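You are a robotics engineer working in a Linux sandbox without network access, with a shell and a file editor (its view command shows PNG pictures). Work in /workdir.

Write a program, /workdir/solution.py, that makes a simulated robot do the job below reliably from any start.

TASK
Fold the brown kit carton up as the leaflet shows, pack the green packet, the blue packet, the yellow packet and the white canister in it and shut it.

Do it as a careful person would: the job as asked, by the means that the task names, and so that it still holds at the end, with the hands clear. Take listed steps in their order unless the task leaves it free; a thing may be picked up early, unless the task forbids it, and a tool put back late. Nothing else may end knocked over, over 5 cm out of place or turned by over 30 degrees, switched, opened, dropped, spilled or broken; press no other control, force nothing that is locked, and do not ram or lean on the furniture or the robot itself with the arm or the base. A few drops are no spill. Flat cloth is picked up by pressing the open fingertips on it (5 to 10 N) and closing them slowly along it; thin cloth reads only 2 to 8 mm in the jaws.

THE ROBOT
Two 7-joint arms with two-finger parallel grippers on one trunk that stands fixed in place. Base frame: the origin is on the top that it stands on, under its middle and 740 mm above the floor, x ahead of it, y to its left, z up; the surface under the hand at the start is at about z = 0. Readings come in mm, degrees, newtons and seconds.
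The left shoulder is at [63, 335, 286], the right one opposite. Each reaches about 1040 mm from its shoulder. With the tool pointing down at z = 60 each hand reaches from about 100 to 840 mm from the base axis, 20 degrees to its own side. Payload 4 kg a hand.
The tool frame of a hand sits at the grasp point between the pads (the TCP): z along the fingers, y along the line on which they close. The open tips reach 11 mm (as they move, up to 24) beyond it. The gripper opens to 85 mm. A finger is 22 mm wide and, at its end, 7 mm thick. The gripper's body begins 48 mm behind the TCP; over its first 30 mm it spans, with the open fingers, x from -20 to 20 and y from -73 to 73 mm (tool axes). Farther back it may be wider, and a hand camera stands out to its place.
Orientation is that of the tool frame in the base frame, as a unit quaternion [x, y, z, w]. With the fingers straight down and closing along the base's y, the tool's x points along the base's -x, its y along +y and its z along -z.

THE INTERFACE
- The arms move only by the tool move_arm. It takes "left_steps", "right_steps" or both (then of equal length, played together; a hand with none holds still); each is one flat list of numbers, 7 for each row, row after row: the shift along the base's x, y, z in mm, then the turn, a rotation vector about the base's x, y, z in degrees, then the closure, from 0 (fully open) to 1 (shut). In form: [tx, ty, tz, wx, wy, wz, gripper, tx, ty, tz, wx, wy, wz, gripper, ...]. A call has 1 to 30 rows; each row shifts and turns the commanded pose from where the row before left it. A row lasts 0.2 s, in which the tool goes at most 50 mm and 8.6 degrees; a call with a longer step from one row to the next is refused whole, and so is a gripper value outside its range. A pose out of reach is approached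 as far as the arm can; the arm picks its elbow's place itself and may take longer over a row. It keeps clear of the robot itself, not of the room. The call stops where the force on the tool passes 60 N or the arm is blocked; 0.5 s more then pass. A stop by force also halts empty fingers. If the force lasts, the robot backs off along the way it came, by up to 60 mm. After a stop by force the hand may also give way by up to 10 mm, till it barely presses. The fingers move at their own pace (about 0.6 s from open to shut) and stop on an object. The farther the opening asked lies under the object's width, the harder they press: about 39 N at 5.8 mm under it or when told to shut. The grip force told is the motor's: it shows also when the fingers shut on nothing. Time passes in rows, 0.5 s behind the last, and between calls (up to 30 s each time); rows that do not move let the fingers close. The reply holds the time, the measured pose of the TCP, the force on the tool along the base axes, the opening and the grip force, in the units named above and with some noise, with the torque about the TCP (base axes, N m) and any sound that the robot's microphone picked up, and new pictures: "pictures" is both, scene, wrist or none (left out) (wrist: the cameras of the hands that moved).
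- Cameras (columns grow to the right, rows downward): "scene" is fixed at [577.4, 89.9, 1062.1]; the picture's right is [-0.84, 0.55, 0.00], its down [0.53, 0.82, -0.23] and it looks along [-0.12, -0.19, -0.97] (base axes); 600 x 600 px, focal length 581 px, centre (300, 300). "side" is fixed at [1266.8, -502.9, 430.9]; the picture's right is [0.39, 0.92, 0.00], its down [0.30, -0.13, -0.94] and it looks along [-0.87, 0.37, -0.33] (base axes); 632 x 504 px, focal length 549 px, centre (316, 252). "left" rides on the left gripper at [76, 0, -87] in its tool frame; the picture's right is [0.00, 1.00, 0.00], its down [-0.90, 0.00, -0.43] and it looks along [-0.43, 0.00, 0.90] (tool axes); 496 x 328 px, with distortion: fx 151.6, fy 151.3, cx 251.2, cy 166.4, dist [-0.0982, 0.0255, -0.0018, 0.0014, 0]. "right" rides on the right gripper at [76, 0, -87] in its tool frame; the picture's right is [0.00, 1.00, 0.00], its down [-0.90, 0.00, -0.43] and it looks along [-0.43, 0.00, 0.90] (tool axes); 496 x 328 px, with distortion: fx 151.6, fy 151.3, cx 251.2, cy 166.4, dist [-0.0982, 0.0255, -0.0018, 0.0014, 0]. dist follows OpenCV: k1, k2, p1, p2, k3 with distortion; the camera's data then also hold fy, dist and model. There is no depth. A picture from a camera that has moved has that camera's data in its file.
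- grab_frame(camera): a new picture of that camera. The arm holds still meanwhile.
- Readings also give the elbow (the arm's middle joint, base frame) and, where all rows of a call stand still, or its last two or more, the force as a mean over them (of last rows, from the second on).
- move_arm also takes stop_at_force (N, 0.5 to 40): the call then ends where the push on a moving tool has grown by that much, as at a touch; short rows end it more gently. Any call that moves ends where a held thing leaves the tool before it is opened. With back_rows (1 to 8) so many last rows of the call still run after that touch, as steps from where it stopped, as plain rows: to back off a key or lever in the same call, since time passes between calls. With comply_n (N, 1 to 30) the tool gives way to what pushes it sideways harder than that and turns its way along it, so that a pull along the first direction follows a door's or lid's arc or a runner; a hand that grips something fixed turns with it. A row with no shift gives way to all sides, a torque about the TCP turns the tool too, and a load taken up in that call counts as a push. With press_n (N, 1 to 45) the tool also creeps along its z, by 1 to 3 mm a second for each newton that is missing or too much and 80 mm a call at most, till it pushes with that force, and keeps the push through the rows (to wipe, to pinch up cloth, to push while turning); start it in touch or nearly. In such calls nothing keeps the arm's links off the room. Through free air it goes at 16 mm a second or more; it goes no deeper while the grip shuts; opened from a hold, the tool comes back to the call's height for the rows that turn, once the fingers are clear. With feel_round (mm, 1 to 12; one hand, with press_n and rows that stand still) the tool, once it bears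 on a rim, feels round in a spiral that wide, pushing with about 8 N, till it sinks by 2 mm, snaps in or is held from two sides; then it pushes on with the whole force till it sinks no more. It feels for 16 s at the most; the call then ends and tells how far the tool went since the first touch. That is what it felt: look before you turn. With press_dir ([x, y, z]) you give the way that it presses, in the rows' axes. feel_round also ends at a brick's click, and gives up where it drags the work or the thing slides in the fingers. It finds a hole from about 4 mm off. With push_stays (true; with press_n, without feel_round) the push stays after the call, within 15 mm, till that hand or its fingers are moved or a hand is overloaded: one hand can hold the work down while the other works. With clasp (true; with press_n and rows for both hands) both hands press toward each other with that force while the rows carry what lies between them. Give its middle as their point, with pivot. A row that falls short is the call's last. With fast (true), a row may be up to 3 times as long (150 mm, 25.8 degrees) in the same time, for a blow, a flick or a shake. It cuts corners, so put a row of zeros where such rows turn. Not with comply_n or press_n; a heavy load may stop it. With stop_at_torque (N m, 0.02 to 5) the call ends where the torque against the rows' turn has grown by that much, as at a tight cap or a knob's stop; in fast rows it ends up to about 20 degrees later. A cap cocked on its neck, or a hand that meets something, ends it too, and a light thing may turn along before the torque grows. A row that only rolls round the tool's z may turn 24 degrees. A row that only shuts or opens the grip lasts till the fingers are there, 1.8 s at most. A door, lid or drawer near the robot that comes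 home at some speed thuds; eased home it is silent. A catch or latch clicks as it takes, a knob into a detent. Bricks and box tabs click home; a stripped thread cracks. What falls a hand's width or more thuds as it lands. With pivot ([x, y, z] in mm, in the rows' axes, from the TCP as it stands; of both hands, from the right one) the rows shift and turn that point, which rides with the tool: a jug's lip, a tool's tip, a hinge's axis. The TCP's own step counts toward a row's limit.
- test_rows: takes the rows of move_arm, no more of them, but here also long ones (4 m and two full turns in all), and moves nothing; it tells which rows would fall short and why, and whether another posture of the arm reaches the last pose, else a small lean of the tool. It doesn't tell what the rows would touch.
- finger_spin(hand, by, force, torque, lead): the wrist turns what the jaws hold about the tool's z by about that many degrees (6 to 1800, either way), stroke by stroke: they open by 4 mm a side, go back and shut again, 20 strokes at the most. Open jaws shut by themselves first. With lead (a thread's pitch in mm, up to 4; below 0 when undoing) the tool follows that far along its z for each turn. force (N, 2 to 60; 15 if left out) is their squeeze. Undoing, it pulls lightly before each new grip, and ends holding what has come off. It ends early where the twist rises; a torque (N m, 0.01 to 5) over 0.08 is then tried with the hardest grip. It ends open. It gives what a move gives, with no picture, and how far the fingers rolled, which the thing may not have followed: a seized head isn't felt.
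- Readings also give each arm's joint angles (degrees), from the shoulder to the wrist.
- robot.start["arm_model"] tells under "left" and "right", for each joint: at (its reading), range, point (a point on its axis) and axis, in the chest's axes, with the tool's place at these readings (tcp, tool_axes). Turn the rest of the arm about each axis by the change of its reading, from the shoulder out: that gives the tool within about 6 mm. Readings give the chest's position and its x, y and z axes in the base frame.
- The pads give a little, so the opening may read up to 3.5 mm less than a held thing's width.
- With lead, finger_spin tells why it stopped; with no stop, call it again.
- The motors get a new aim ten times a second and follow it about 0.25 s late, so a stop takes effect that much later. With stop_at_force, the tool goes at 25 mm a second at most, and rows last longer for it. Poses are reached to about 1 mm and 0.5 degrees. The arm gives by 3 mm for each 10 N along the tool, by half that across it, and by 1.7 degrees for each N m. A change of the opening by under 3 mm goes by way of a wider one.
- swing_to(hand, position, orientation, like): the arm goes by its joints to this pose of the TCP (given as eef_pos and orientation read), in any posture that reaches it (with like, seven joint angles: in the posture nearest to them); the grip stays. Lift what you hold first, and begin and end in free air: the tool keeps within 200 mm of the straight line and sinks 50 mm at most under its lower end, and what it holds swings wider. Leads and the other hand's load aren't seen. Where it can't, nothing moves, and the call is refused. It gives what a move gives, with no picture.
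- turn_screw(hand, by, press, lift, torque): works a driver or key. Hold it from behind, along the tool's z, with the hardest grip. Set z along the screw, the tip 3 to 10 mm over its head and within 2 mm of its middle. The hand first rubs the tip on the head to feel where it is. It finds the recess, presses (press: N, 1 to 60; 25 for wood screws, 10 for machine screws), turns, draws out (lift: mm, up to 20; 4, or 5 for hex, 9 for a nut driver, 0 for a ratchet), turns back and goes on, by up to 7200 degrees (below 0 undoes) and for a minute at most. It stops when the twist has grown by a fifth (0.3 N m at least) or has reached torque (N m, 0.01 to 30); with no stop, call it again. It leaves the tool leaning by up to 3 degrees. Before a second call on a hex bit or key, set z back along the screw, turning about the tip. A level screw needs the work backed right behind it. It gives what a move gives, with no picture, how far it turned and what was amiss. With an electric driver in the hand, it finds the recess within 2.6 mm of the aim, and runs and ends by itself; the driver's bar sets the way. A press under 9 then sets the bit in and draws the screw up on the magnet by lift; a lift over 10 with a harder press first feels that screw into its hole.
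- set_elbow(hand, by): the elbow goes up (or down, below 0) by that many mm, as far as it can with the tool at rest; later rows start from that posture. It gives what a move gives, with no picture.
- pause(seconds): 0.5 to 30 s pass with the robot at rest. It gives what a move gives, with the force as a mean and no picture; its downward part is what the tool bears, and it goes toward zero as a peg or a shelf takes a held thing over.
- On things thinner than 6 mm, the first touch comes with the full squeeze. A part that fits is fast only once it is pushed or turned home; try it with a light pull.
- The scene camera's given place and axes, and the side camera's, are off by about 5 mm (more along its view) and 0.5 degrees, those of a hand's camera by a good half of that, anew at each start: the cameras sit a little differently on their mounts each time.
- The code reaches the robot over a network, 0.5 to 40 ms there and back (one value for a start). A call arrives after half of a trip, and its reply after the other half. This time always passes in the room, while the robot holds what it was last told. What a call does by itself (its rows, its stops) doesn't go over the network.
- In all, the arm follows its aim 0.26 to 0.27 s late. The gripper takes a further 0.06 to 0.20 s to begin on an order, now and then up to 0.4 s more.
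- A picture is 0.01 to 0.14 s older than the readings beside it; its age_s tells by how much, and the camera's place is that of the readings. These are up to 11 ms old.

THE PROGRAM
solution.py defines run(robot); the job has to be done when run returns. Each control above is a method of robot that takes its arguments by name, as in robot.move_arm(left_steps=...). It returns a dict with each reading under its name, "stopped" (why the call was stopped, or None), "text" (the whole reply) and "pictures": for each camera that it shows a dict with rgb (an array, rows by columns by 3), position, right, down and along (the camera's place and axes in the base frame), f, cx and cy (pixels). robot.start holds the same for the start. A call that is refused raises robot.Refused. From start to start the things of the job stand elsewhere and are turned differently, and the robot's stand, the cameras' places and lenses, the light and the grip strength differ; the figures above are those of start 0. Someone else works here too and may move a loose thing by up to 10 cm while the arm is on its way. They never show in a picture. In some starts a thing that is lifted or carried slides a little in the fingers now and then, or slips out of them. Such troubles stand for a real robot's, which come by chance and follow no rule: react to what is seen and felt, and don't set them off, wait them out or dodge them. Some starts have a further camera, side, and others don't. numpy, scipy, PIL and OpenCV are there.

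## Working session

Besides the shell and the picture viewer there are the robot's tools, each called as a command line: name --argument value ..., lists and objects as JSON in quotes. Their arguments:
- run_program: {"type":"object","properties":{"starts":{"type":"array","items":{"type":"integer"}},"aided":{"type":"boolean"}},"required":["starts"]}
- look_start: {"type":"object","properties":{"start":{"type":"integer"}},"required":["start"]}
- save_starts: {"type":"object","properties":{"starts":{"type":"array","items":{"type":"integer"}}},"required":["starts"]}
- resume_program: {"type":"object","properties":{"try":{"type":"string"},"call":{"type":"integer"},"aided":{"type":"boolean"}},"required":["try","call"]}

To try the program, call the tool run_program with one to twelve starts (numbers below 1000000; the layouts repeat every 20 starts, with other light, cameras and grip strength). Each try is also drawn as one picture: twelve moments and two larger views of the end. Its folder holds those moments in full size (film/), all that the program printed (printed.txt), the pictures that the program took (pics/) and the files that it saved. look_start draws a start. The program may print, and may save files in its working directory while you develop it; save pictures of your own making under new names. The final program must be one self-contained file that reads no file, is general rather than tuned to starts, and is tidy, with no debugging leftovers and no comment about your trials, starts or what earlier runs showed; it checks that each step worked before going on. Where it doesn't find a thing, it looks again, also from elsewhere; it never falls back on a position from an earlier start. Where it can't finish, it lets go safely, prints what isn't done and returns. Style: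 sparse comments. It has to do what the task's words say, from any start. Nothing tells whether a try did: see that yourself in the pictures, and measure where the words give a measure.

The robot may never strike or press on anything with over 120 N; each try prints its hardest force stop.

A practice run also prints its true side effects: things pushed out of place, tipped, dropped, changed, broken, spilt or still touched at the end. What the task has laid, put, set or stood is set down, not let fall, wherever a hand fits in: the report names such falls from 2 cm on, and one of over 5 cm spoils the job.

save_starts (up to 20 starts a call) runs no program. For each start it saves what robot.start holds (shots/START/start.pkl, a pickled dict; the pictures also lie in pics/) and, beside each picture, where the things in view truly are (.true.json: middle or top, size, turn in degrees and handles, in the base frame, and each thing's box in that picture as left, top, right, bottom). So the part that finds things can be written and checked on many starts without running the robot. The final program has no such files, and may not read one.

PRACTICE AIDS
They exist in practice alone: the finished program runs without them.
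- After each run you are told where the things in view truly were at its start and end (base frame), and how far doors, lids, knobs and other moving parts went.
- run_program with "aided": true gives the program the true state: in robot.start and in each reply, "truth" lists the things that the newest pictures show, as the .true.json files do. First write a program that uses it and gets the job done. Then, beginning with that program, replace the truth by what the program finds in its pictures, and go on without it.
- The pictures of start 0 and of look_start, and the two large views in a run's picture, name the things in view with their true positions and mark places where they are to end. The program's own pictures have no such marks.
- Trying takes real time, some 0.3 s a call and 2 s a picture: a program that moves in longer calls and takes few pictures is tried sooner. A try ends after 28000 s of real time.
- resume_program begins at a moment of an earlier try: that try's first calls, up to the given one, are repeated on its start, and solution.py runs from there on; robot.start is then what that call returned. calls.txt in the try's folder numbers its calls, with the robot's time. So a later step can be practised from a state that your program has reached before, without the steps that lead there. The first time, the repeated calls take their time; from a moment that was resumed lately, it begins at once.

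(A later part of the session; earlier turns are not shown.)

View /workdir/runs/064_start600/film.png

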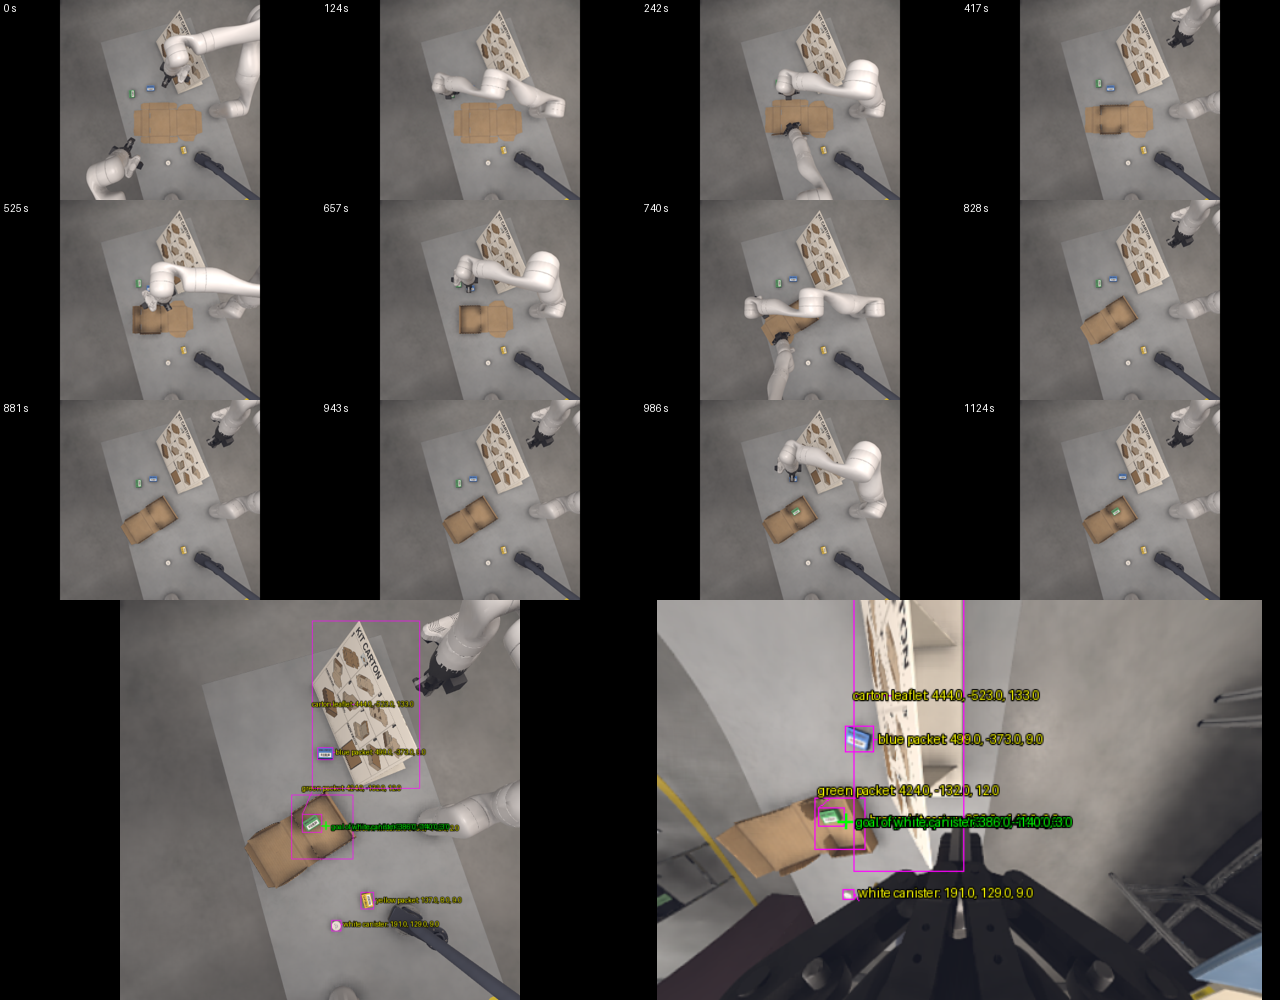

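View /workdir/runs/064_start601/film.png

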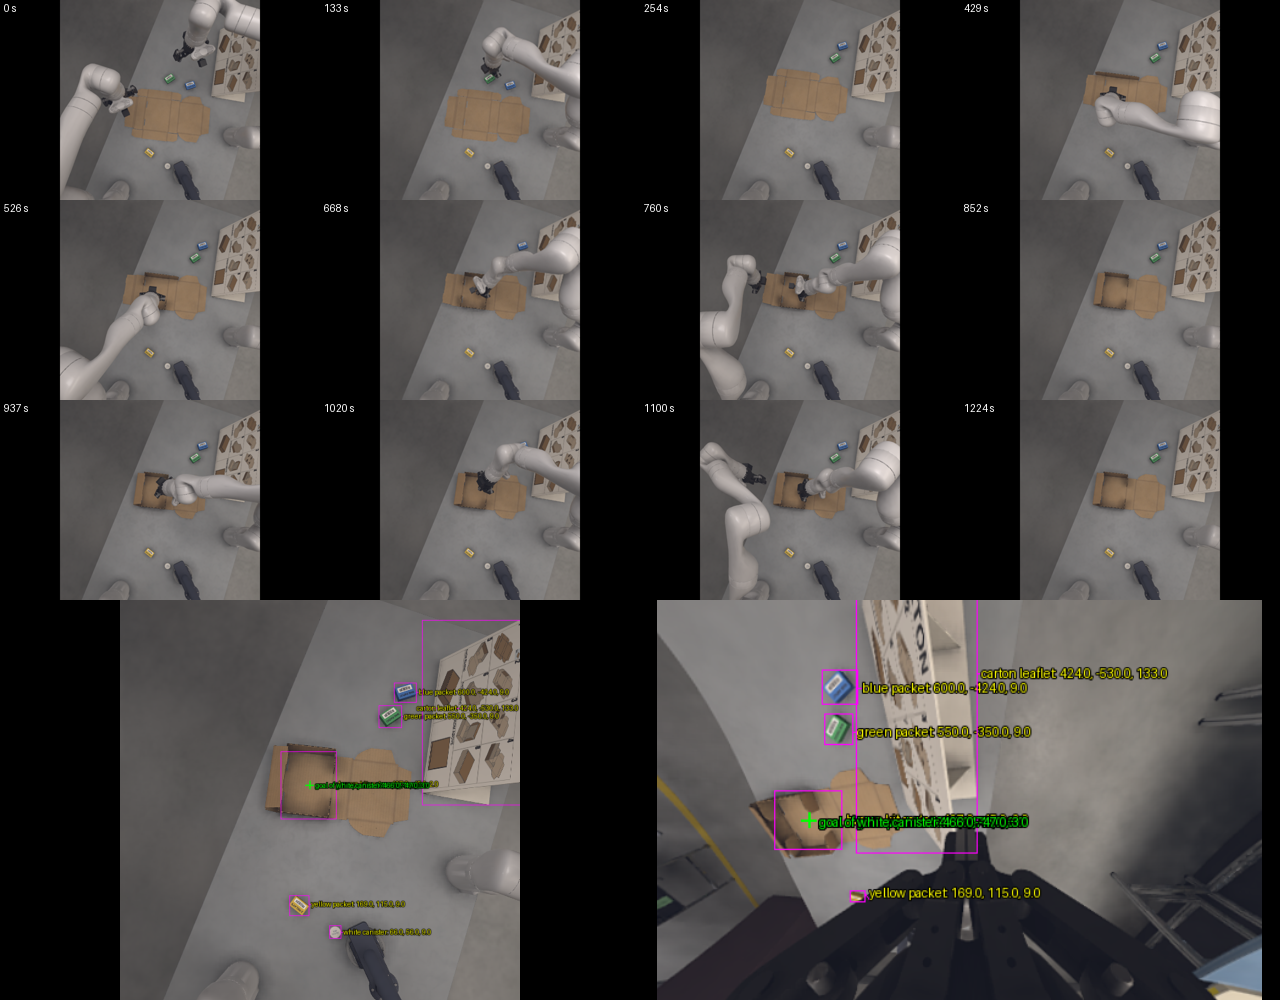

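```bash
cd /workdir && cp solution.py tmp/final_064.py && cp -r src tmp/src_064 && sed -n 1,400p src/p6_job.py
```

```text
# ---------------------------------------------------------------- the job

LOCKED = {"front": 90, "top": 90, "inner": 90, **{("side", s): 89 for s in SIGNS},
          **{("ear", 1, s): 90 for s in SIGNS}}
SHUT = {"back": 88, "lid": 91, "flap": 88, **{("wing", s): 89 for s in SIGNS}}
LIKELY_BENDS = {"top": (0.1, 32, 56, 72), "inner": (0.1, 35, 70, 105), "flap": (50, 88)}
ATTEMPTS = 6
Grip = namedtuple("Grip", "axes width gap z cost")


def thing_corners(name, place):
    return apply(on_table(*place), at_height(thing_outline(name), 0))


def thing_radius(name):
    return norm(thing_outline(name)).max()


def slide_routes(start, goal):
    """Ways to slide the carton from one place to another, each as a list of places."""
    spin = wrap(goal[2] - start[2])
    spins = [spin, spin - 360 * np.sign(spin)] if abs(spin) > 120 else [spin]
    for spin, pivot in itertools.product(spins, (-110, 68, -250) if abs(spin) > 5 else (0,)):
        a, b = (apply(on_table(*place), pivot * X) for place in (start, goal))
        count = 3 + int(max(norm(b - a) / 45, abs(spin) / 10))
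        yield [vec(*(point - pivot * turn(Z, yaw) @ X)[:2], yaw)
               for point, yaw in zip(np.linspace(a, b, count), start[2] + np.linspace(0, spin, count))]


class Job:
    def __init__(self, robot):
        self.planner = Planner(robot.start)
        self.hands = Hands(robot, self.planner)
        self.eyes = Eyes(self.hands)
        self.carton = self.table = self.stage = None
        self.things, self.packed, self.loose = {}, [], set()
        self.parked, self.unsure, self.set, self.tried = set(), [], {}, {}

    def steps(self):
        return [
            ("finding the things", self.survey),
            *[("folding the sides", self.fold, ("side", s), 10, 79) for s in SIGNS],
            *[("folding the ears", self.fold_ear, ("ear", end, s)) for end in SIGNS for s in SIGNS],
            ("raising the front wall", self.roll_front),
            ("locking the front wall", self.lock_front),
            *[("creasing the wings", self.fold, ("wing", s), 5, 76) for s in SIGNS],
            ("creasing the flap", self.fold, "flap", 0, 30),
            ("raising the back wall", self.raise_back),
            *[(f"packing the {name}", self.pack, name) for name in THINGS],
            ("shutting the lid", self.shut),
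        ]

    def attempt(self, action, *arguments):
        for tries_left in reversed(range(ATTEMPTS)):
            try:
                return action(*arguments)
            except Setback as setback:
                print(f"Setback: {setback}")
                self.withdraw()
                if not tries_left:
                    raise GiveUp(str(setback)) from setback

    def let_go(self):
        for hand in HANDS:
            try:
                self.withdraw(hand)
            except Setback as setback:
                print(f"The {hand} hand stays where it is: {setback}")

    # ------------------------------------------------------------ getting about

    def obstacles(self):
        """Balls on the parts of the carton that stand higher than its walls."""
        points = [np.zeros((1, 3))]
        for slab in self.carton.slabs().values() if self.carton else ():
            points += [slab[1], (slab[1] + np.roll(slab[1], 1, 0)) / 2, slab[1].mean(0, keepdims=True)]
        points = np.vstack(points)
        points = np.vstack([points[:1], points[points[:, 2] > 60]])
        return np.column_stack([points, np.full(len(points), 6)])

    def placed(self, target):
        return Aim(self.carton.frame @ target.T, target.gap)

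    def do(self, hand, path, **how):
        return self.hands.move({hand: [self.placed(target) for target in path]}, **how)

    def go(self, hand, q, target=None):
        self.parked.discard(hand)
        self.hands.travel(hand, q, self.obstacles(), target)

    def one_hand(self, paths, cost=0):
        obstacles = {hand: np.vstack([self.obstacles(), self.hands.balls(other(hand))]) for hand in HANDS}
        return self.planner.one_hand(np.stack(paths), obstacles, cost)

    def rise(self, hand, z=HOVER):
        """Let go of any card and lift the fingertips straight up."""
        target = self.hands.aims[hand]
        if self.hands.width(hand) > target.gap + 1.5:
            target = Aim(target.T, min(85, self.hands.width(hand) + 16))
            self.hands.set_gap(hand, target.gap)
        below = z + TIP - target.T[2, 3]
        if below > 15:
            self.hands.move({hand: [raised(target, below)]}, settle=0)

    def park(self, hand):
        arm = self.planner.arms[hand]
        postures = [arm.poised(arm.side * bearing, 330, 375) for bearing in (40, 70, 100, 15)]
        hidden = np.arange(4.0)
        if self.carton and "scene" in self.eyes.cameras:
            eye = vec(*self.hands.robot.start["pictures"]["scene"]["position"])
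            spots = [self.carton.corners()[::3]] + [thing_corners(*thing) for thing in self.things.values()]
            sight = eye + np.linspace(0.3, 1, 20)[:, None, None] * (np.vstack(spots) - eye)
            hidden += [(ball_gaps(sight, 0, arm.balls(q), RADII).min(0) < 15).sum() for q in postures]
        self.go(hand, postures[hidden.argmin()])
        self.parked.add(hand)

    def withdraw(self, *order):
        """Park these hands, or both; a hand that the other is in the way of goes second."""
        order = [hand for hand in order or sorted(HANDS, key=lambda h: -self.hands.pose(h)[2, 3])
                 if hand not in self.parked]
        for hand in order + order[:1]:
            try:
                if hand not in self.parked:
                    self.rise(hand)
                    self.park(hand)
            except Setback:
                if len(order) == 1 or hand != order[0] or order[1] in self.parked:
                    raise

    # ------------------------------------------------------------ looking

    def look_from(self, posture_of):
        """Views from each hand's camera in the given postures; the hands are parked again afterwards."""
        views = []
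        for hand in HANDS:
            for q in posture_of(hand):
                self.go(hand, q)
                views += self.eyes.look([hand])
            self.withdraw(hand)
        return views

    def postures_over(self, hand, spot, sides, z):
        """For each side on which the camera is to be, the posture that gets the hand nearest over a spot."""
        offsets = vec(*itertools.product(range(-150, 151, 50), range(-200, 201, 50)))
        obstacles = np.vstack([self.obstacles(), self.hands.balls(other(hand))])
        for side in sides:
            paths = np.stack([[pose(upright(side), vec(*spot[:2] + d, z) - 30 * side)] for d in offsets])
            score, q, _ = self.planner.rate(hand, paths, obstacles)
            best = (np.minimum(score, 20) - 0.05 * norm(offsets)).argmax()
            if score[best] > 5:
                yield q[best, 0]

    def look_over(self, spot, z):
        return self.look_from(lambda hand: itertools.islice(self.postures_over(hand, spot, (X, Y, -Y), z), 1))

    def survey(self):
        self.planner.leaflet, self.planner.floor, self.carton = None, 275, None
        for hand in HANDS:
            self.rise(hand, 335)
        self.withdraw()
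        views = self.eyes.look()
        arms = self.planner.arms
        for posts in (((95, 330), (-5, 380)), ((60, 500), (-30, 480)), ((130, 330), (15, 540))):
            views += self.look_from(lambda h: [arms[h].poised(arms[h].side * bearing, r, 380) for bearing, r in posts])
            carton = find_carton(views, Carton((0, 0, 0)))
            score, leaflet = find_leaflet(views, carton) if carton else (0, None)
            if score > 0.3:
                break
        if score < 0.15:
            raise Setback("the carton or its leaflet is not to be seen")
        self.carton, self.planner.leaflet = carton, leaflet
        self.planner.floor = 55
        centre, across = apply(carton.frame, -60 * X), carton.frame[:3, 1]
        views += self.look_from(lambda hand: self.postures_over(hand, centre, (across, -across), 190))
        for view in views:
            view.sort_out(leaflet)
        self.carton, agreement = fit_carton(views, carton, calibrate=True, reaches=(12, 6, 3, 2))
        if agreement < 0.7:
            raise Setback("the pictures of the blank disagree")
        self.note_things(views)
        standing = [apply(self.carton.frame, at_height(rectangle(-270, 150, -85, 85), 0))[:, :2]]
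        standing += [foot + rectangle(-30, 30, -30, 30) for foot in self.planner.feet]
        standing += [thing_corners(*thing)[:, :2] for thing in self.things.values()]
        standing.append(apply(leaflet, at_height(rectangle(-180, 180, -90, -20), 0))[:, :2])
        self.table = Table(np.vstack(standing))

    def note_things(self, views, names=THINGS):
        found = find_things(views, self.carton, [name for name in names if name not in self.packed])
        self.things.update({name: (name, place) for name, place in found.items()})
        return found

    def look(self, cameras=None, more=()):
        """Bring the carton's model up to date. Bends that are unsure are searched over their whole range."""
        views = self.eyes.look(cameras) + list(more)

        def fit(model):
            free = [name for name, bend in model.bends.items() if bend and name not in self.set]
            return fit_carton(views, model, free)

        def match(model):
            fits = [fit(model)]
            if self.unsure:
                ranges = [LIKELY_BENDS.get(name, np.arange(0.1, 110, 8)) for name in self.unsure]
                models = [fits[0][0].bent(dict(zip(self.unsure, bends))) for bends in itertools.product(*ranges)]
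                fits.append(fit(models[choose(views, models)]))
            return fits[0] if fits[0][1] > fits[-1][1] + 0.04 else fits[-1]

        carton, agreement = match(self.carton)
        for bends in [{}] + [dict.fromkeys(self.unsure, bend) for bend in (15, 45) if self.unsure]:
            elsewhere = agreement < 0.72 and find_carton(views, self.carton.bent(bends))
            if elsewhere:
                carton, agreement = max((carton, agreement), match(elsewhere), key=lambda entry: entry[1])
        if agreement < 0.55:
            raise Setback("the carton is not as expected")
        self.carton, self.unsure = carton, []
        return views

    def look_close(self, cameras=None):
        """Look with the hands at work; it is a setback if the carton has been moved meanwhile."""
        place = self.carton.place
        self.look(cameras)
        if norm(self.carton.place[:2] - place[:2]) > 25 or abs(wrap(self.carton.place[2] - place[2])) > 10:
            raise Setback("the carton has moved")

    def look_round(self):
        self.withdraw()
        self.note_things(self.look())

    def search_for(self, name):
        """Look for a thing from over its last known place, and then from all round the carton."""
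        spots = [self.things[name][1]] if name in self.things else []
        spots += [apply(self.carton.frame, vec(x, y, 0)) for x, y in ((0, 0), (0, 280), (0, -280), (-300, 0), (280, 0))]
        for spot in spots:
            if name in self.note_things(self.look_over(spot, 300)):
                return
        raise GiveUp(f"the {name} is not to be seen")

    # ------------------------------------------------------------ making room

    def table_under(self, points):
        """Feel for the table wherever it is not yet known to be."""
        while True:
            doubt = self.table.doubt(points)
            if not 0 < doubt.max() < np.inf:
                return doubt.max() == 0
            spot = points[doubt.argmax(), :2]
            probe = spot + 8 * self.table.outward(spot)
            paths = [[aim(vec(*probe, z), upright(side)) for z in (HOVER, 12, -6)] for side in (X, -X, Y, -Y)]
            way = self.one_hand([poses(path) for path in paths])
            there = False
            if way.score > 0:
                hover, near, below = paths[way.index]
                self.go(way.hand, way.q[0], hover)
                there = self.hands.move({way.hand: [raised(near, 20)]}) or self.hands.move({way.hand: [below]}, touch=4)
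                self.withdraw()
            self.table.learn(spot, there)

    def footprints(self, places):
        """Convex outlines of the carton at these places: one for the tray, one for the lid."""
        corners = self.carton.moved((0, 0, 0)).corners()
        parts = [at_height(hull(corners[side]), 0) for side in (corners[:, 0] > -128, corners[:, 0] < -70)]
        return [[apply(on_table(*place), part)[:, :2] for part in parts] for place in places]

    def clearances(self, parts):
        """The gap from each part of a footprint to the robot's three feet and to the leaflet."""
        gaps = [outside(part, self.planner.feet) - 50 for part in parts]
        stand = apply(self.planner.leaflet, at_height(STAND, 0))[:, :2]
        return np.concatenate(gaps + [[min(outside(p, stand).min(), outside(stand, p).min()) - 15 for p in parts]])

    def keep_out(self, stage, route):
        """A function that tells how far points are from the carton's way and from where fingers will come down."""
        prints = self.footprints(route)
        zones = [hull(np.vstack([a[i], b[i]])) for a, b in zip(prints, prints[1:] + prints[-1:]) for i in range(2)]
        fingers = apply(on_table(*route[-1]), at_height(stage.fingers, 0))[:, :2]
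        margin = 12 if len(route) > 1 else 2

        def distance(points):
            card = np.min([outside(zone, points) for zone in zones], 0) - margin
            return np.minimum(card, norm(points[..., None, :2] - fingers).min(-1) - 16 - margin)
        return distance

    def in_the_way(self, distance):
        return [name for name, thing in self.things.items() if distance(thing_corners(*thing)).min() < 0]

    def way_to(self, place):
        """A route to a place that meets nothing fixed, with the hand and the grip that can take the carton along."""
        tools = wall_grips() if self.set else [Press((-50, 0), u, 0, 1) for u in (X, -X, Y, -Y)]
        here = self.carton.place
        ahead = vec(*apply(self.carton.frame, 130 * X)[:2], here[2])
        routes = list(slide_routes(here, place))
        if not self.table.doubt(ahead[None]).any():
            routes += [next(slide_routes(here, ahead))[:-1] + route for route in slide_routes(ahead, place)]
        for route in routes:
            gaps = vec(*map(self.clearances, self.footprints(route)))
            if (gaps >= np.minimum(gaps[0] - 3, 10)).all():
                frames = [on_table(*p) for p in route]
                way = self.one_hand([[frames[0] @ t.keys[0].T] + [f @ t.keys[1].T for f in frames] +
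                                     [frames[-1] @ t.keys[0].T] for t in tools], np.linspace(0, 4, len(tools)))
                if way.score > 0:
                    return route, way, tools[way.index]
        return None

    def best_station(self, stage, steps, ratings):
        """Where the carton should lie for these steps, and how to get it there."""
        here = self.carton.place
        yaws = np.arange(-180, 180, 15) if self.set else [here[2]]
        places = [here] + [vec(x, y, yaw) for x in range(200, 600, 35) for y in range(-300, 301, 40) for yaw in yaws]
        support = np.stack([apply(on_table(*place), at_height(stage.support, 0)) for place in places])
        doubts = self.table.doubt(support.reshape(-1, 3)).reshape(len(places), -1).max(1)
        moves = vec(*places) - here
        costs = 0.03 * doubts + 0.01 * norm(moves[:, :2]) + 0.01 * np.abs(wrap(moves[:, 2])) + 2 * moves.any(1)
        best = 3 - costs[np.isfinite(costs)].max(), None, None
        for i in np.argsort(costs):
            place, score = places[i], 20
            if score - costs[i] <= best[0]:
                break
            if self.clearances(self.footprints([place])[0])[stage.clear].min() < 20:
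                continue
            for name in list(steps):
                key = name, *place
                if key not in ratings:
                    ratings[key] = stage.steps[name].plan(self.planner, self.carton.moved(place))[0].score
                score = min(score, ratings[key])
                if score < 3 or score - costs[i] <= best[0]:
                    steps.insert(0, steps.pop(steps.index(name)))
                    break
            else:
                passage = self.way_to(place) if i else ([here], None, None)
                if passage:
                    value = score - costs[i] - len(self.in_the_way(self.keep_out(stage, passage[0])))
                    best = max(best, (value, place, passage), key=lambda entry: entry[0])
        if best[1] is None:
            raise GiveUp("there is no place where both hands can work on the carton")
        return best[1], best[2]

    def settle(self, stage):
        """Slide the carton to where the hands can do this stage."""
        ratings = {}
        for _ in range(3):
            while True:
                place, (route, _, _) = self.best_station(stage, list(stage.steps), ratings)
                if self.table_under(apply(on_table(*place), at_height(stage.support, 0))):
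                    break
            self.clear(stage, route)
            if len(route) > 1:
                self.slide(place)
                self.look_round()
            if norm(self.carton.place[:2] - place[:2]) < 22 and abs(wrap(self.carton.place[2] - place[2])) < 7:
                return

    def slide(self, place):
        passage = self.way_to(place)
        if passage is None:
            raise Setback("the carton cannot be slid there")
        route, way, tool = passage
        self.go(way.hand, way.q[0], self.placed(tool.keys[0]))
        self.look_close()
        if isinstance(tool, Press):
            self.press(way.hand, tool, 6)
        else:
            self.grip_wall(way.hand, tool)
        hold = np.linalg.inv(on_table(*route[0])) @ self.hands.aims[way.hand].T
        self.hands.move({way.hand: [Aim(on_table(*p) @ hold, 0) for p in route]}, step=25)
        self.carton = self.carton.moved(route[-1])

    def clear(self, stage, route):
        """Take the things that lie in the carton's or the fingers' way to a free spot."""
        distance = self.keep_out(stage, route)
        for _ in range(8):
            names = self.in_the_way(distance)
            if not names:
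                return
            if not self.set_aside(names[0], distance):
                if not self.set:
                    raise Setback(f"there is no free spot for the {names[0]}")
                self.pack(names[0])
        raise Setback("things keep lying in the way")

    def set_aside(self, name, distance, onward=None):
        """Move a thing to the nearest free spot, from which it can be carried onward; tell if there was one."""
        start = self.things[name][1]
        spots = vec(*itertools.product(range(0, 800, 25), range(-750, 751, 25)))
        room = distance(spots) - thing_radius(name) - 12
        for spot in [place for n, place in self.things.values() if n != name]:
            room = np.minimum(room, norm(spots - spot[:2]) - 85)
        reach = norm(spots[:, None] - self.planner.feet)
        room = np.minimum(room, reach.min(1) - 190)
        room = np.minimum(room, leaflet_distance(self.planner.leaflet, at_height(spots, 60)) - 110)
        cost = np.where(room > 0, norm(spots - start[:2]) - 2 * np.minimum(room, 25), np.inf)
        cost += 2 * np.maximum(0, 270 - reach[:, 1:].min(1))
        pads = spots[:, None] + rectangle(-30, 30, -30, 30)
        for _ in range(30):
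            doubt = self.table.doubt(pads.reshape(-1, 2)).reshape(-1, 4).max(1)
            total = cost + 2 * doubt + 60 * (doubt > 0)
            i = total.argmin()
            if np.isinf(total[i]):
                break
            targets = [vec(*spots[i], start[2] + spin) for spin in (0, 45, -45, 90)]
```

```bash
cd /workdir && sed -n 400,740p src/p6_job.py
```

```text
            targets = [vec(*spots[i], start[2] + spin) for spin in (0, 45, -45, 90)]
            targets = [target for target in targets if not onward or self.plan_carry(name, target, onward, True, 8)]
            if targets and self.plan_carry(name, start, targets, False) and self.table_under(pads[i]):
                self.carry(name, targets, False)
                self.look_round()
                return True
            cost[norm(spots - spots[i]) < 55] = np.inf
        return False

    # ------------------------------------------------------------ carrying things

    def standing_card(self):
        return [hull(slab.reshape(-1, 3)) for slab in self.carton.slabs().values() if slab[..., 2].max() > 9]

    def grips(self, name, place, packing):
        """Ways to take hold of a thing. To go into the carton, it is held across its width and nearly upright."""
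        thing = THINGS[name]
        kinds = [(spin, thing.width, 0) for spin in ((0, 180) if thing.length > thing.width else range(0, 360, 30))]
        if thing.length > thing.width and not packing:
            kinds += [(spin, thing.length, 8) for spin in (90, 270)]
        shapes = self.standing_card() + [hull(thing_corners(*t)) for n, t in self.things.items() if n != name]
        tilts = (0, 15, -15) if packing else (0, 18, -18, 33, -33)
        for (spin, width, cost), tilt in itertools.product(kinds, tilts):
            axes = upright(turn(Z, place[2] + spin) @ X) @ turn(Y, tilt)
            for gap in (width + 24, width + 12):
                faces = -gap / 2 - 7, -gap / 2, gap / 2, gap / 2 + 7
                fingers = vec(*place[:2], 0) + vec(*itertools.product((-11, 0, 11), faces, (0, -45))) @ axes.T
                room = min([outside(shape, fingers).min() for shape in shapes], default=50)
                if room > (5 if gap > width + 12 else 1):
                    yield Grip(axes, width, gap, 6 + 8 * abs(sin(tilt)), cost + max(0, 8 - room) + abs(tilt) / 3)
                    break

    def carry_line(self, start, goal, berth):
        """Points from one spot to another: round the raised lid, high over the walls and low elsewhere."""
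        stops = [start[:2], goal[:2]]
        local = apply(np.linalg.inv(self.carton.frame), at_height(stops, 0))
        if self.carton.bends["back"] > 4 and local[0, 0] < -30 < local[1, 0] + 45 and abs(local[0, :2]).max() > 92:
            side = np.copysign(1, local[0, 1])
            corners = vec((local[0, 0], side * max(abs(local[0, 1]), berth + 10), 0), (-35, side * berth, 0))
            stops[1:1] = apply(self.carton.frame, corners)[:, :2]
        way = np.r_[0, np.cumsum(norm(np.diff(stops, axis=0)) + 1)]
        line = np.column_stack([np.interp(np.linspace(0, way[-1], 11), way, column) for column in np.transpose(stops)])
        away = np.min([outside(shape, line) for shape in self.standing_card()] + [np.full(11, np.inf)], 0)
        return np.column_stack([line, np.where(away < 45 + way[-1] / 10, 68, 34)])

    def plan_carry(self, name, start, targets, packing, least=3):
        """The hand, the grip and the path that take a thing from a place to one of the targets."""
        options, berths = [], (175, 135) if packing else (175,)
        lines = [(target, self.carry_line(start, target, berth)) for target in targets for berth in berths]
        for grip, (target, line) in itertools.product(self.grips(name, start, packing), lines):
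            heading = atan(grip.axes[1, 0], grip.axes[0, 0]) if packing else start[2]
            swings = wrap(target[2] - heading + vec(0, 180))
            for swing in swings[np.abs(swings) < 140]:
                aloft = list(map(aim, line, turn(Z, np.linspace(0, swing, len(line))) @ grip.axes))
                hover, down, land = (raised(aloft[i], z - line[i, 2]) for i, z in ((0, 120), (0, grip.z), (-1, grip.z)))
                options.append((grip, [hover, down, *aloft, land], target, grip.cost + abs(swing) / 45))
        if options:
            way = self.one_hand([poses(option[1]) for option in options], vec(*[option[3] for option in options]))
            if way.score + options[way.index][3] > least:
                return way, *options[way.index][:3]
        return None

    def carry(self, name, targets, packing):
        """Pick a thing up and set it down at one of the targets; gives the hand that did it."""
        for _ in range(4):
            start = self.things[name][1]
            plan = self.plan_carry(name, start, targets, packing, -3)
            if plan is None:
                raise Setback(f"the {name} cannot be gripped where it lies")
            way, grip, path, target = plan
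            hand = way.hand
            self.withdraw(other(hand))
            self.go(hand, way.q[0], Aim(path[0].T, grip.gap))
            if name in self.note_things(self.look()):
                x, y, yaw = self.things[name][1] - start
                yaw = wrap(2 * yaw) / 2
                if norm(vec(x, y)) < 6 and abs(yaw) < 8:
                    break
            else:
                self.withdraw()
                self.search_for(name)
        else:
            raise Setback(f"the {name} does not lie still")
        nudge = shift((x, y, 0)) @ about(vec(*start[:2], 0), Z, yaw)
        hover, down, *aloft, land = [Aim(nudge @ key.T, 0) for key in path[:3]] + path[3:]
        self.hands.move({hand: [Aim(hover.T, grip.gap), Aim(raised(down, 26).T, grip.gap)]})
        if self.hands.move({hand: [Aim(down.T, grip.gap)]}, touch=5):
            raise Setback(f"a finger came down on something beside the {name}")
        self.hands.set_gap(hand, 0)
        if abs(self.hands.width(hand) + 1.5 - grip.width) > 3.5:
            raise Setback(f"the jaws did not get the {name} alone")
        self.loose.add(name)
        try:
            self.hands.move({hand: aloft[:1] * 2 + aloft + aloft[-1:]}, step=35)
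            if self.hands.width(hand) < grip.width - 8:
                raise Setback(f"the {name} slipped out")
            self.hands.move({hand: [raised(land, 28)]})
        finally:
            if self.hands.width(hand) > 8:
                T = self.hands.aims[hand].T
                self.hands.move({hand: [raised(Aim(T, 0), land.T[2, 3] - 4 - T[2, 3])]}, touch=3)
                self.hands.set_gap(hand, self.hands.width(hand) + 11)
        self.loose.remove(name)
        self.things[name] = name, target
        self.rise(hand)
        return hand

    def is_inside(self, name, place):
        x, y, _ = np.abs(apply(np.linalg.inv(self.carton.frame), thing_corners(name, place))).max(0)
        return x < 70 and y < 84

    def pack(self, name):
        if name in self.packed:
            return
        self.withdraw()
        if name not in self.note_things(self.look()):
            self.search_for(name)
        place = self.things[name][1]
        slots = [vec(*apply(self.carton.frame, vec(*THINGS[name].slot, 0))[:2], self.carton.place[2])]
        direct = self.plan_carry(name, place, slots, True)
        if not self.is_inside(name, place) or direct and name in self.loose:
            around = self.keep_out(LID_STAGE, [self.carton.place])
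            if not direct and not self.set_aside(name, lambda points: around(points) - 30, slots):
                raise Setback(f"the {name} cannot be gripped where it lies")
            hand = self.carry(name, slots, True)
            found = self.note_things(self.look([hand, "scene"]), [name])
            self.withdraw()
            if name not in found:
                self.search_for(name)
            if not self.is_inside(*self.things[name]):
                raise Setback(f"the {name} is not in the carton")
        self.packed.append(name)
        del self.things[name]

    # ------------------------------------------------------------ folding

    def press(self, hand, tool, depth=17):
        self.do(hand, [tool.at(z) for z in (14, 8, *np.linspace(CARD, CARD - depth, 7))])
        if self.hands.force(hand)[2] < 0.8 * depth:
            raise Setback("the fingers find no support under the card")

    def grip_wall(self, hand, tool):
        self.do(hand, [tool.at(68, 62, 40), tool.at(68, 28, 40)], step=20)
        self.hands.set_gap(hand, 0)
        if not 6 < self.hands.width(hand) < 13:
            raise Setback("the jaws did not get the front wall")

    def approach(self, name):
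        """Make room for a step and bring the holding hand over its spot."""
        stage = TRAY_STAGE if name in TRAY_STEPS else LID_STAGE
        self.withdraw()
        if self.unsure:
            self.look_round()
        if stage is not self.stage or stage.steps[name].plan(self.planner, self.carton)[0].score < 2:
            self.settle(stage)
            self.stage = stage
        self.clear(stage, [self.carton.place])
        step = stage.steps[name]
        hold, work = step.plan(self.planner, self.carton, self.tried.setdefault(name, []))
        if work.score < 0:
            raise Setback("the hands cannot reach the carton")
        self.tried[name].append((hold.hand, hold.index, work.index))
        self.go(hold.hand, hold.q[0], self.placed(step.holds[hold.index].keys[0]))
        self.look_close([hold.hand, "scene"])
        return hold.hand, step.holds[hold.index], work, step.works[work.index]

    def engage(self, name):
        """Hold the carton with one hand and bring the other over its work."""
        holder, hold, work, tool = self.approach(name)
        if isinstance(hold, Press):
            self.press(holder, hold)
        elif isinstance(hold, Tuck):
            self.do(holder, [hold.corner.at(69, z, 0) for z in (66, *range(60, 42, -3), 43)])
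        else:
            self.grip_wall(holder, hold)
        self.go(work.hand, work.q[0], self.placed(tool.keys[0]))
        self.look_close()
        return holder, hold, work.hand, tool

    def loosen(self, hand, tool, force, rise, shrink=0):
        """Bend a flat panel for the first time: press on its edge and let friction carry it up."""
        r, low = tool.length, -1

        def push():
            return self.hands.force(hand) @ self.carton.frame[:3, :3] @ tool.out

        self.do(hand, [tool.at(r + 10, 40)], settle=0)
        for again in range(3):
            if again:
                # Beyond the table's edge the card droops, and the fingers can go lower.
                self.do(hand, [tool.at(r + 10, 12), tool.at(r + 5, 5), tool.at(r + 5, -6)], settle=3)
                low = np.clip(self.hands.lag(hand)[2] - 6, -6, -1)
            bite = force / 1.6 - 2
            self.do(hand, [tool.at(r + 10, z) for z in (12, 3)] + [tool.at(r + d, low) for d in (9, 6, 0, -bite)])
            for _ in range(4):
                if abs(push() - force) < 1.8:
                    break
                bite += np.clip((force - push()) / 1.6, -6, 6)
                self.do(hand, [tool.at(r - bite, low)])
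            self.do(hand, [tool.at(np.sqrt(r * r - z * z) - bite - shrink * (z / rise) ** 2, z)
                           for z in np.linspace(0, rise, 7)[1:]])
            carried = push() > 3
            self.do(hand, [tool.at(r + 8, rise)])
            if carried:
                self.carton = self.carton.bent({tool.name: 3})
                self.look_close([hand, other(hand), "scene"])
                return
        raise Setback("the fingers slide off the card's edge")

    def check_bend(self, name, expected, least):
        self.carton, unsure = self.carton.bent({name: expected}), self.unsure
        self.look_round()
        if self.carton.bends[name] < least:
            self.unsure = unsure
            self.look(more=self.look_over(self.carton.slabs()[PANELS[name].parent].mean((0, 1)), 260))
        if self.carton.bends[name] < least:
            raise Setback(f"the crease keeps only {self.carton.bends[name]:.0f} degrees")

    def fold(self, name, dwell, least):
        holder, _, hand, tool = self.engage(name)
        if self.carton.bends[name] < 10:
            self.loosen(hand, tool, 15, 0.46 * tool.length)
        self.unsure = [name]
        self.do(hand, tool.path)
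        if dwell:
            self.hands.pause(dwell)
        self.do(hand, tool.leave, step=15)
        self.withdraw(hand, holder)
        self.check_bend(name, least + 6, least)

    def fold_ear(self, name):
        holder, _, hand, tool = self.engage(name)
        self.unsure = [name]
        self.do(hand, tool.path)
        self.hands.pause(3)
        self.do(hand, tool.leave)
        self.withdraw(hand, holder)
        self.check_bend(name, 88, 68)

    def roll_front(self):
        _, _, hand, tool = self.engage("front")
        if self.carton.bends["front"] < 10:
            self.loosen(hand, tool, 11, 50, 3)
        self.carton, self.unsure = self.carton.bent({"front": 52, "top": 30, "inner": 2}), ["front"]
        self.do(hand, tool.path + tool.push)
        self.hands.pause(3)
        self.do(hand, tool.leave, step=15)
        self.check_bend("front", 52, 30)

    def lock_front(self):
        _, _, hand, tool = self.engage("inner")
        self.unsure = ["front", "top", "inner"]
        self.do(hand, tool.over[:1])
        try:
            self.do(hand, tool.over[1:], step=8)
            self.do(hand, tool.down, step=4)
            for _ in range(6):
                self.do(hand, [target for target in tool.rock for _ in range(2)])
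                if self.hands.width(hand) < 11:
                    break
            else:
                raise Setback("the inner wall sticks")
            self.hands.set_gap(hand, 6)
            self.do(hand, [tool.at(68.5, z, 6) for z in (0, 0, 0, 9)], step=3)
        finally:
            self.hands.set_gap(hand, 40)
        self.do(hand, [tool.at(68, 70, 40)])
        # A firm press on the wall's top seats the tabs fully.
        for z in (40, 34, 29):
            self.do(hand, [tool.at(65, 62, 0)] * 4 + [tool.at(65, z, 0)], step=4, settle=6)
            if not 7 < self.hands.force(hand)[2] < 27:
                break
        if self.hands.heard.count("click") < 2:
            raise Setback("the tabs did not click home")
        self.carton, self.unsure, self.set = self.carton.bent(LOCKED), [], LOCKED
        self.look_round()

    def raise_back(self):
        holder, _, hand, tool = self.engage("back")
        start, self.unsure = self.carton.bends["back"], ["back"]
        self.do(hand, [tool.at(start, 55, 60), tool.at(start, 55), tool.at(start, 55), tool.at(start, 25)])
        self.do(hand, [tool.at(start, 0)], settle=4)
        if not 1 < self.hands.width(hand) < 7:
            raise Setback("the jaws did not get the wing")
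        self.do(hand, [tool.at(angle, 0) for angle in np.linspace(start, tool.PEAK, 16)])
        self.hands.pause(5)
        self.do(hand, [tool.at(angle, 0) for angle in np.linspace(tool.PEAK, tool.REST, 8)])
        self.do(hand, [tool.at(tool.REST, 55)], settle=3)
        self.do(hand, [tool.at(tool.REST, 55, 55)])
        self.carton = self.carton.bent({"back": 30})
        self.withdraw(hand, holder)
        self.check_bend("back", 30, 20)

    def tuck(self, front, rear, path):
        """Lead the flap along a path, making up for how far both hands give; tell if it went in freely."""
        ahead, offset = self.carton.frame[:3, 0], 0
        for target in path:
            self.do(front, [Aim(shift(offset * X) @ target.T, target.gap)], step=6)
            offset = np.clip((self.hands.lag(rear) - self.hands.lag(front)) @ ahead, -16, 2)
            if self.hands.force(front)[2] > 16:
                return False
        return True

    def shut(self):
        front, jaws, rear, lid = self.engage("lid")
        path, self.unsure = lid.path(self.carton.bends["back"], self.carton.bends["lid"]), ["back", "lid", "flap"]
        for first in range(0, len(path), 5):
            self.do(rear, path[first:first + 5], step=20, settle=1)
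            if norm(self.hands.force(rear)) > 11 or self.hands.force(front)[2] < 4:
                raise Setback("the lid does not go over freely")
        self.do(front, jaws.over)
        back = Lid(jaws.y)
        self.do(rear, [raised(path[-1], 18), lid.at(5, 100, 25), back.at(14, 60, 20), back.at(12, 35, 7),
                       back.at(3, 35, 7)], step=20)
        if not any(self.tuck(front, rear, jaws.steer(bend)) for bend in (101, 106, 112)):
            raise Setback("the flap does not go in")
        self.do(front, jaws.home, step=4)
        self.hands.pause(10)
        self.do(front, [jaws.at(42, 60, jaws.GAP), jaws.at(42, HOVER, jaws.GAP)], step=15)
        self.do(rear, [back.at(15, 35, 7), back.at(15, HOVER, 7)])
        self.carton = self.carton.bent(SHUT)
        self.withdraw()
        self.check_bend("lid", 91, 84)


def run(robot):
    job = Job(robot)
    steps = job.steps()
    for done, (_, action, *arguments) in enumerate(steps):
        try:
            job.attempt(action, *arguments)
        except Exception as reason:
            job.let_go()
            print(f"Gave up: {reason!r}. Not done: {', '.join(dict.fromkeys(step[0] for step in steps[done:]))}.")
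            return
    print("The carton is folded, packed and shut.")
```

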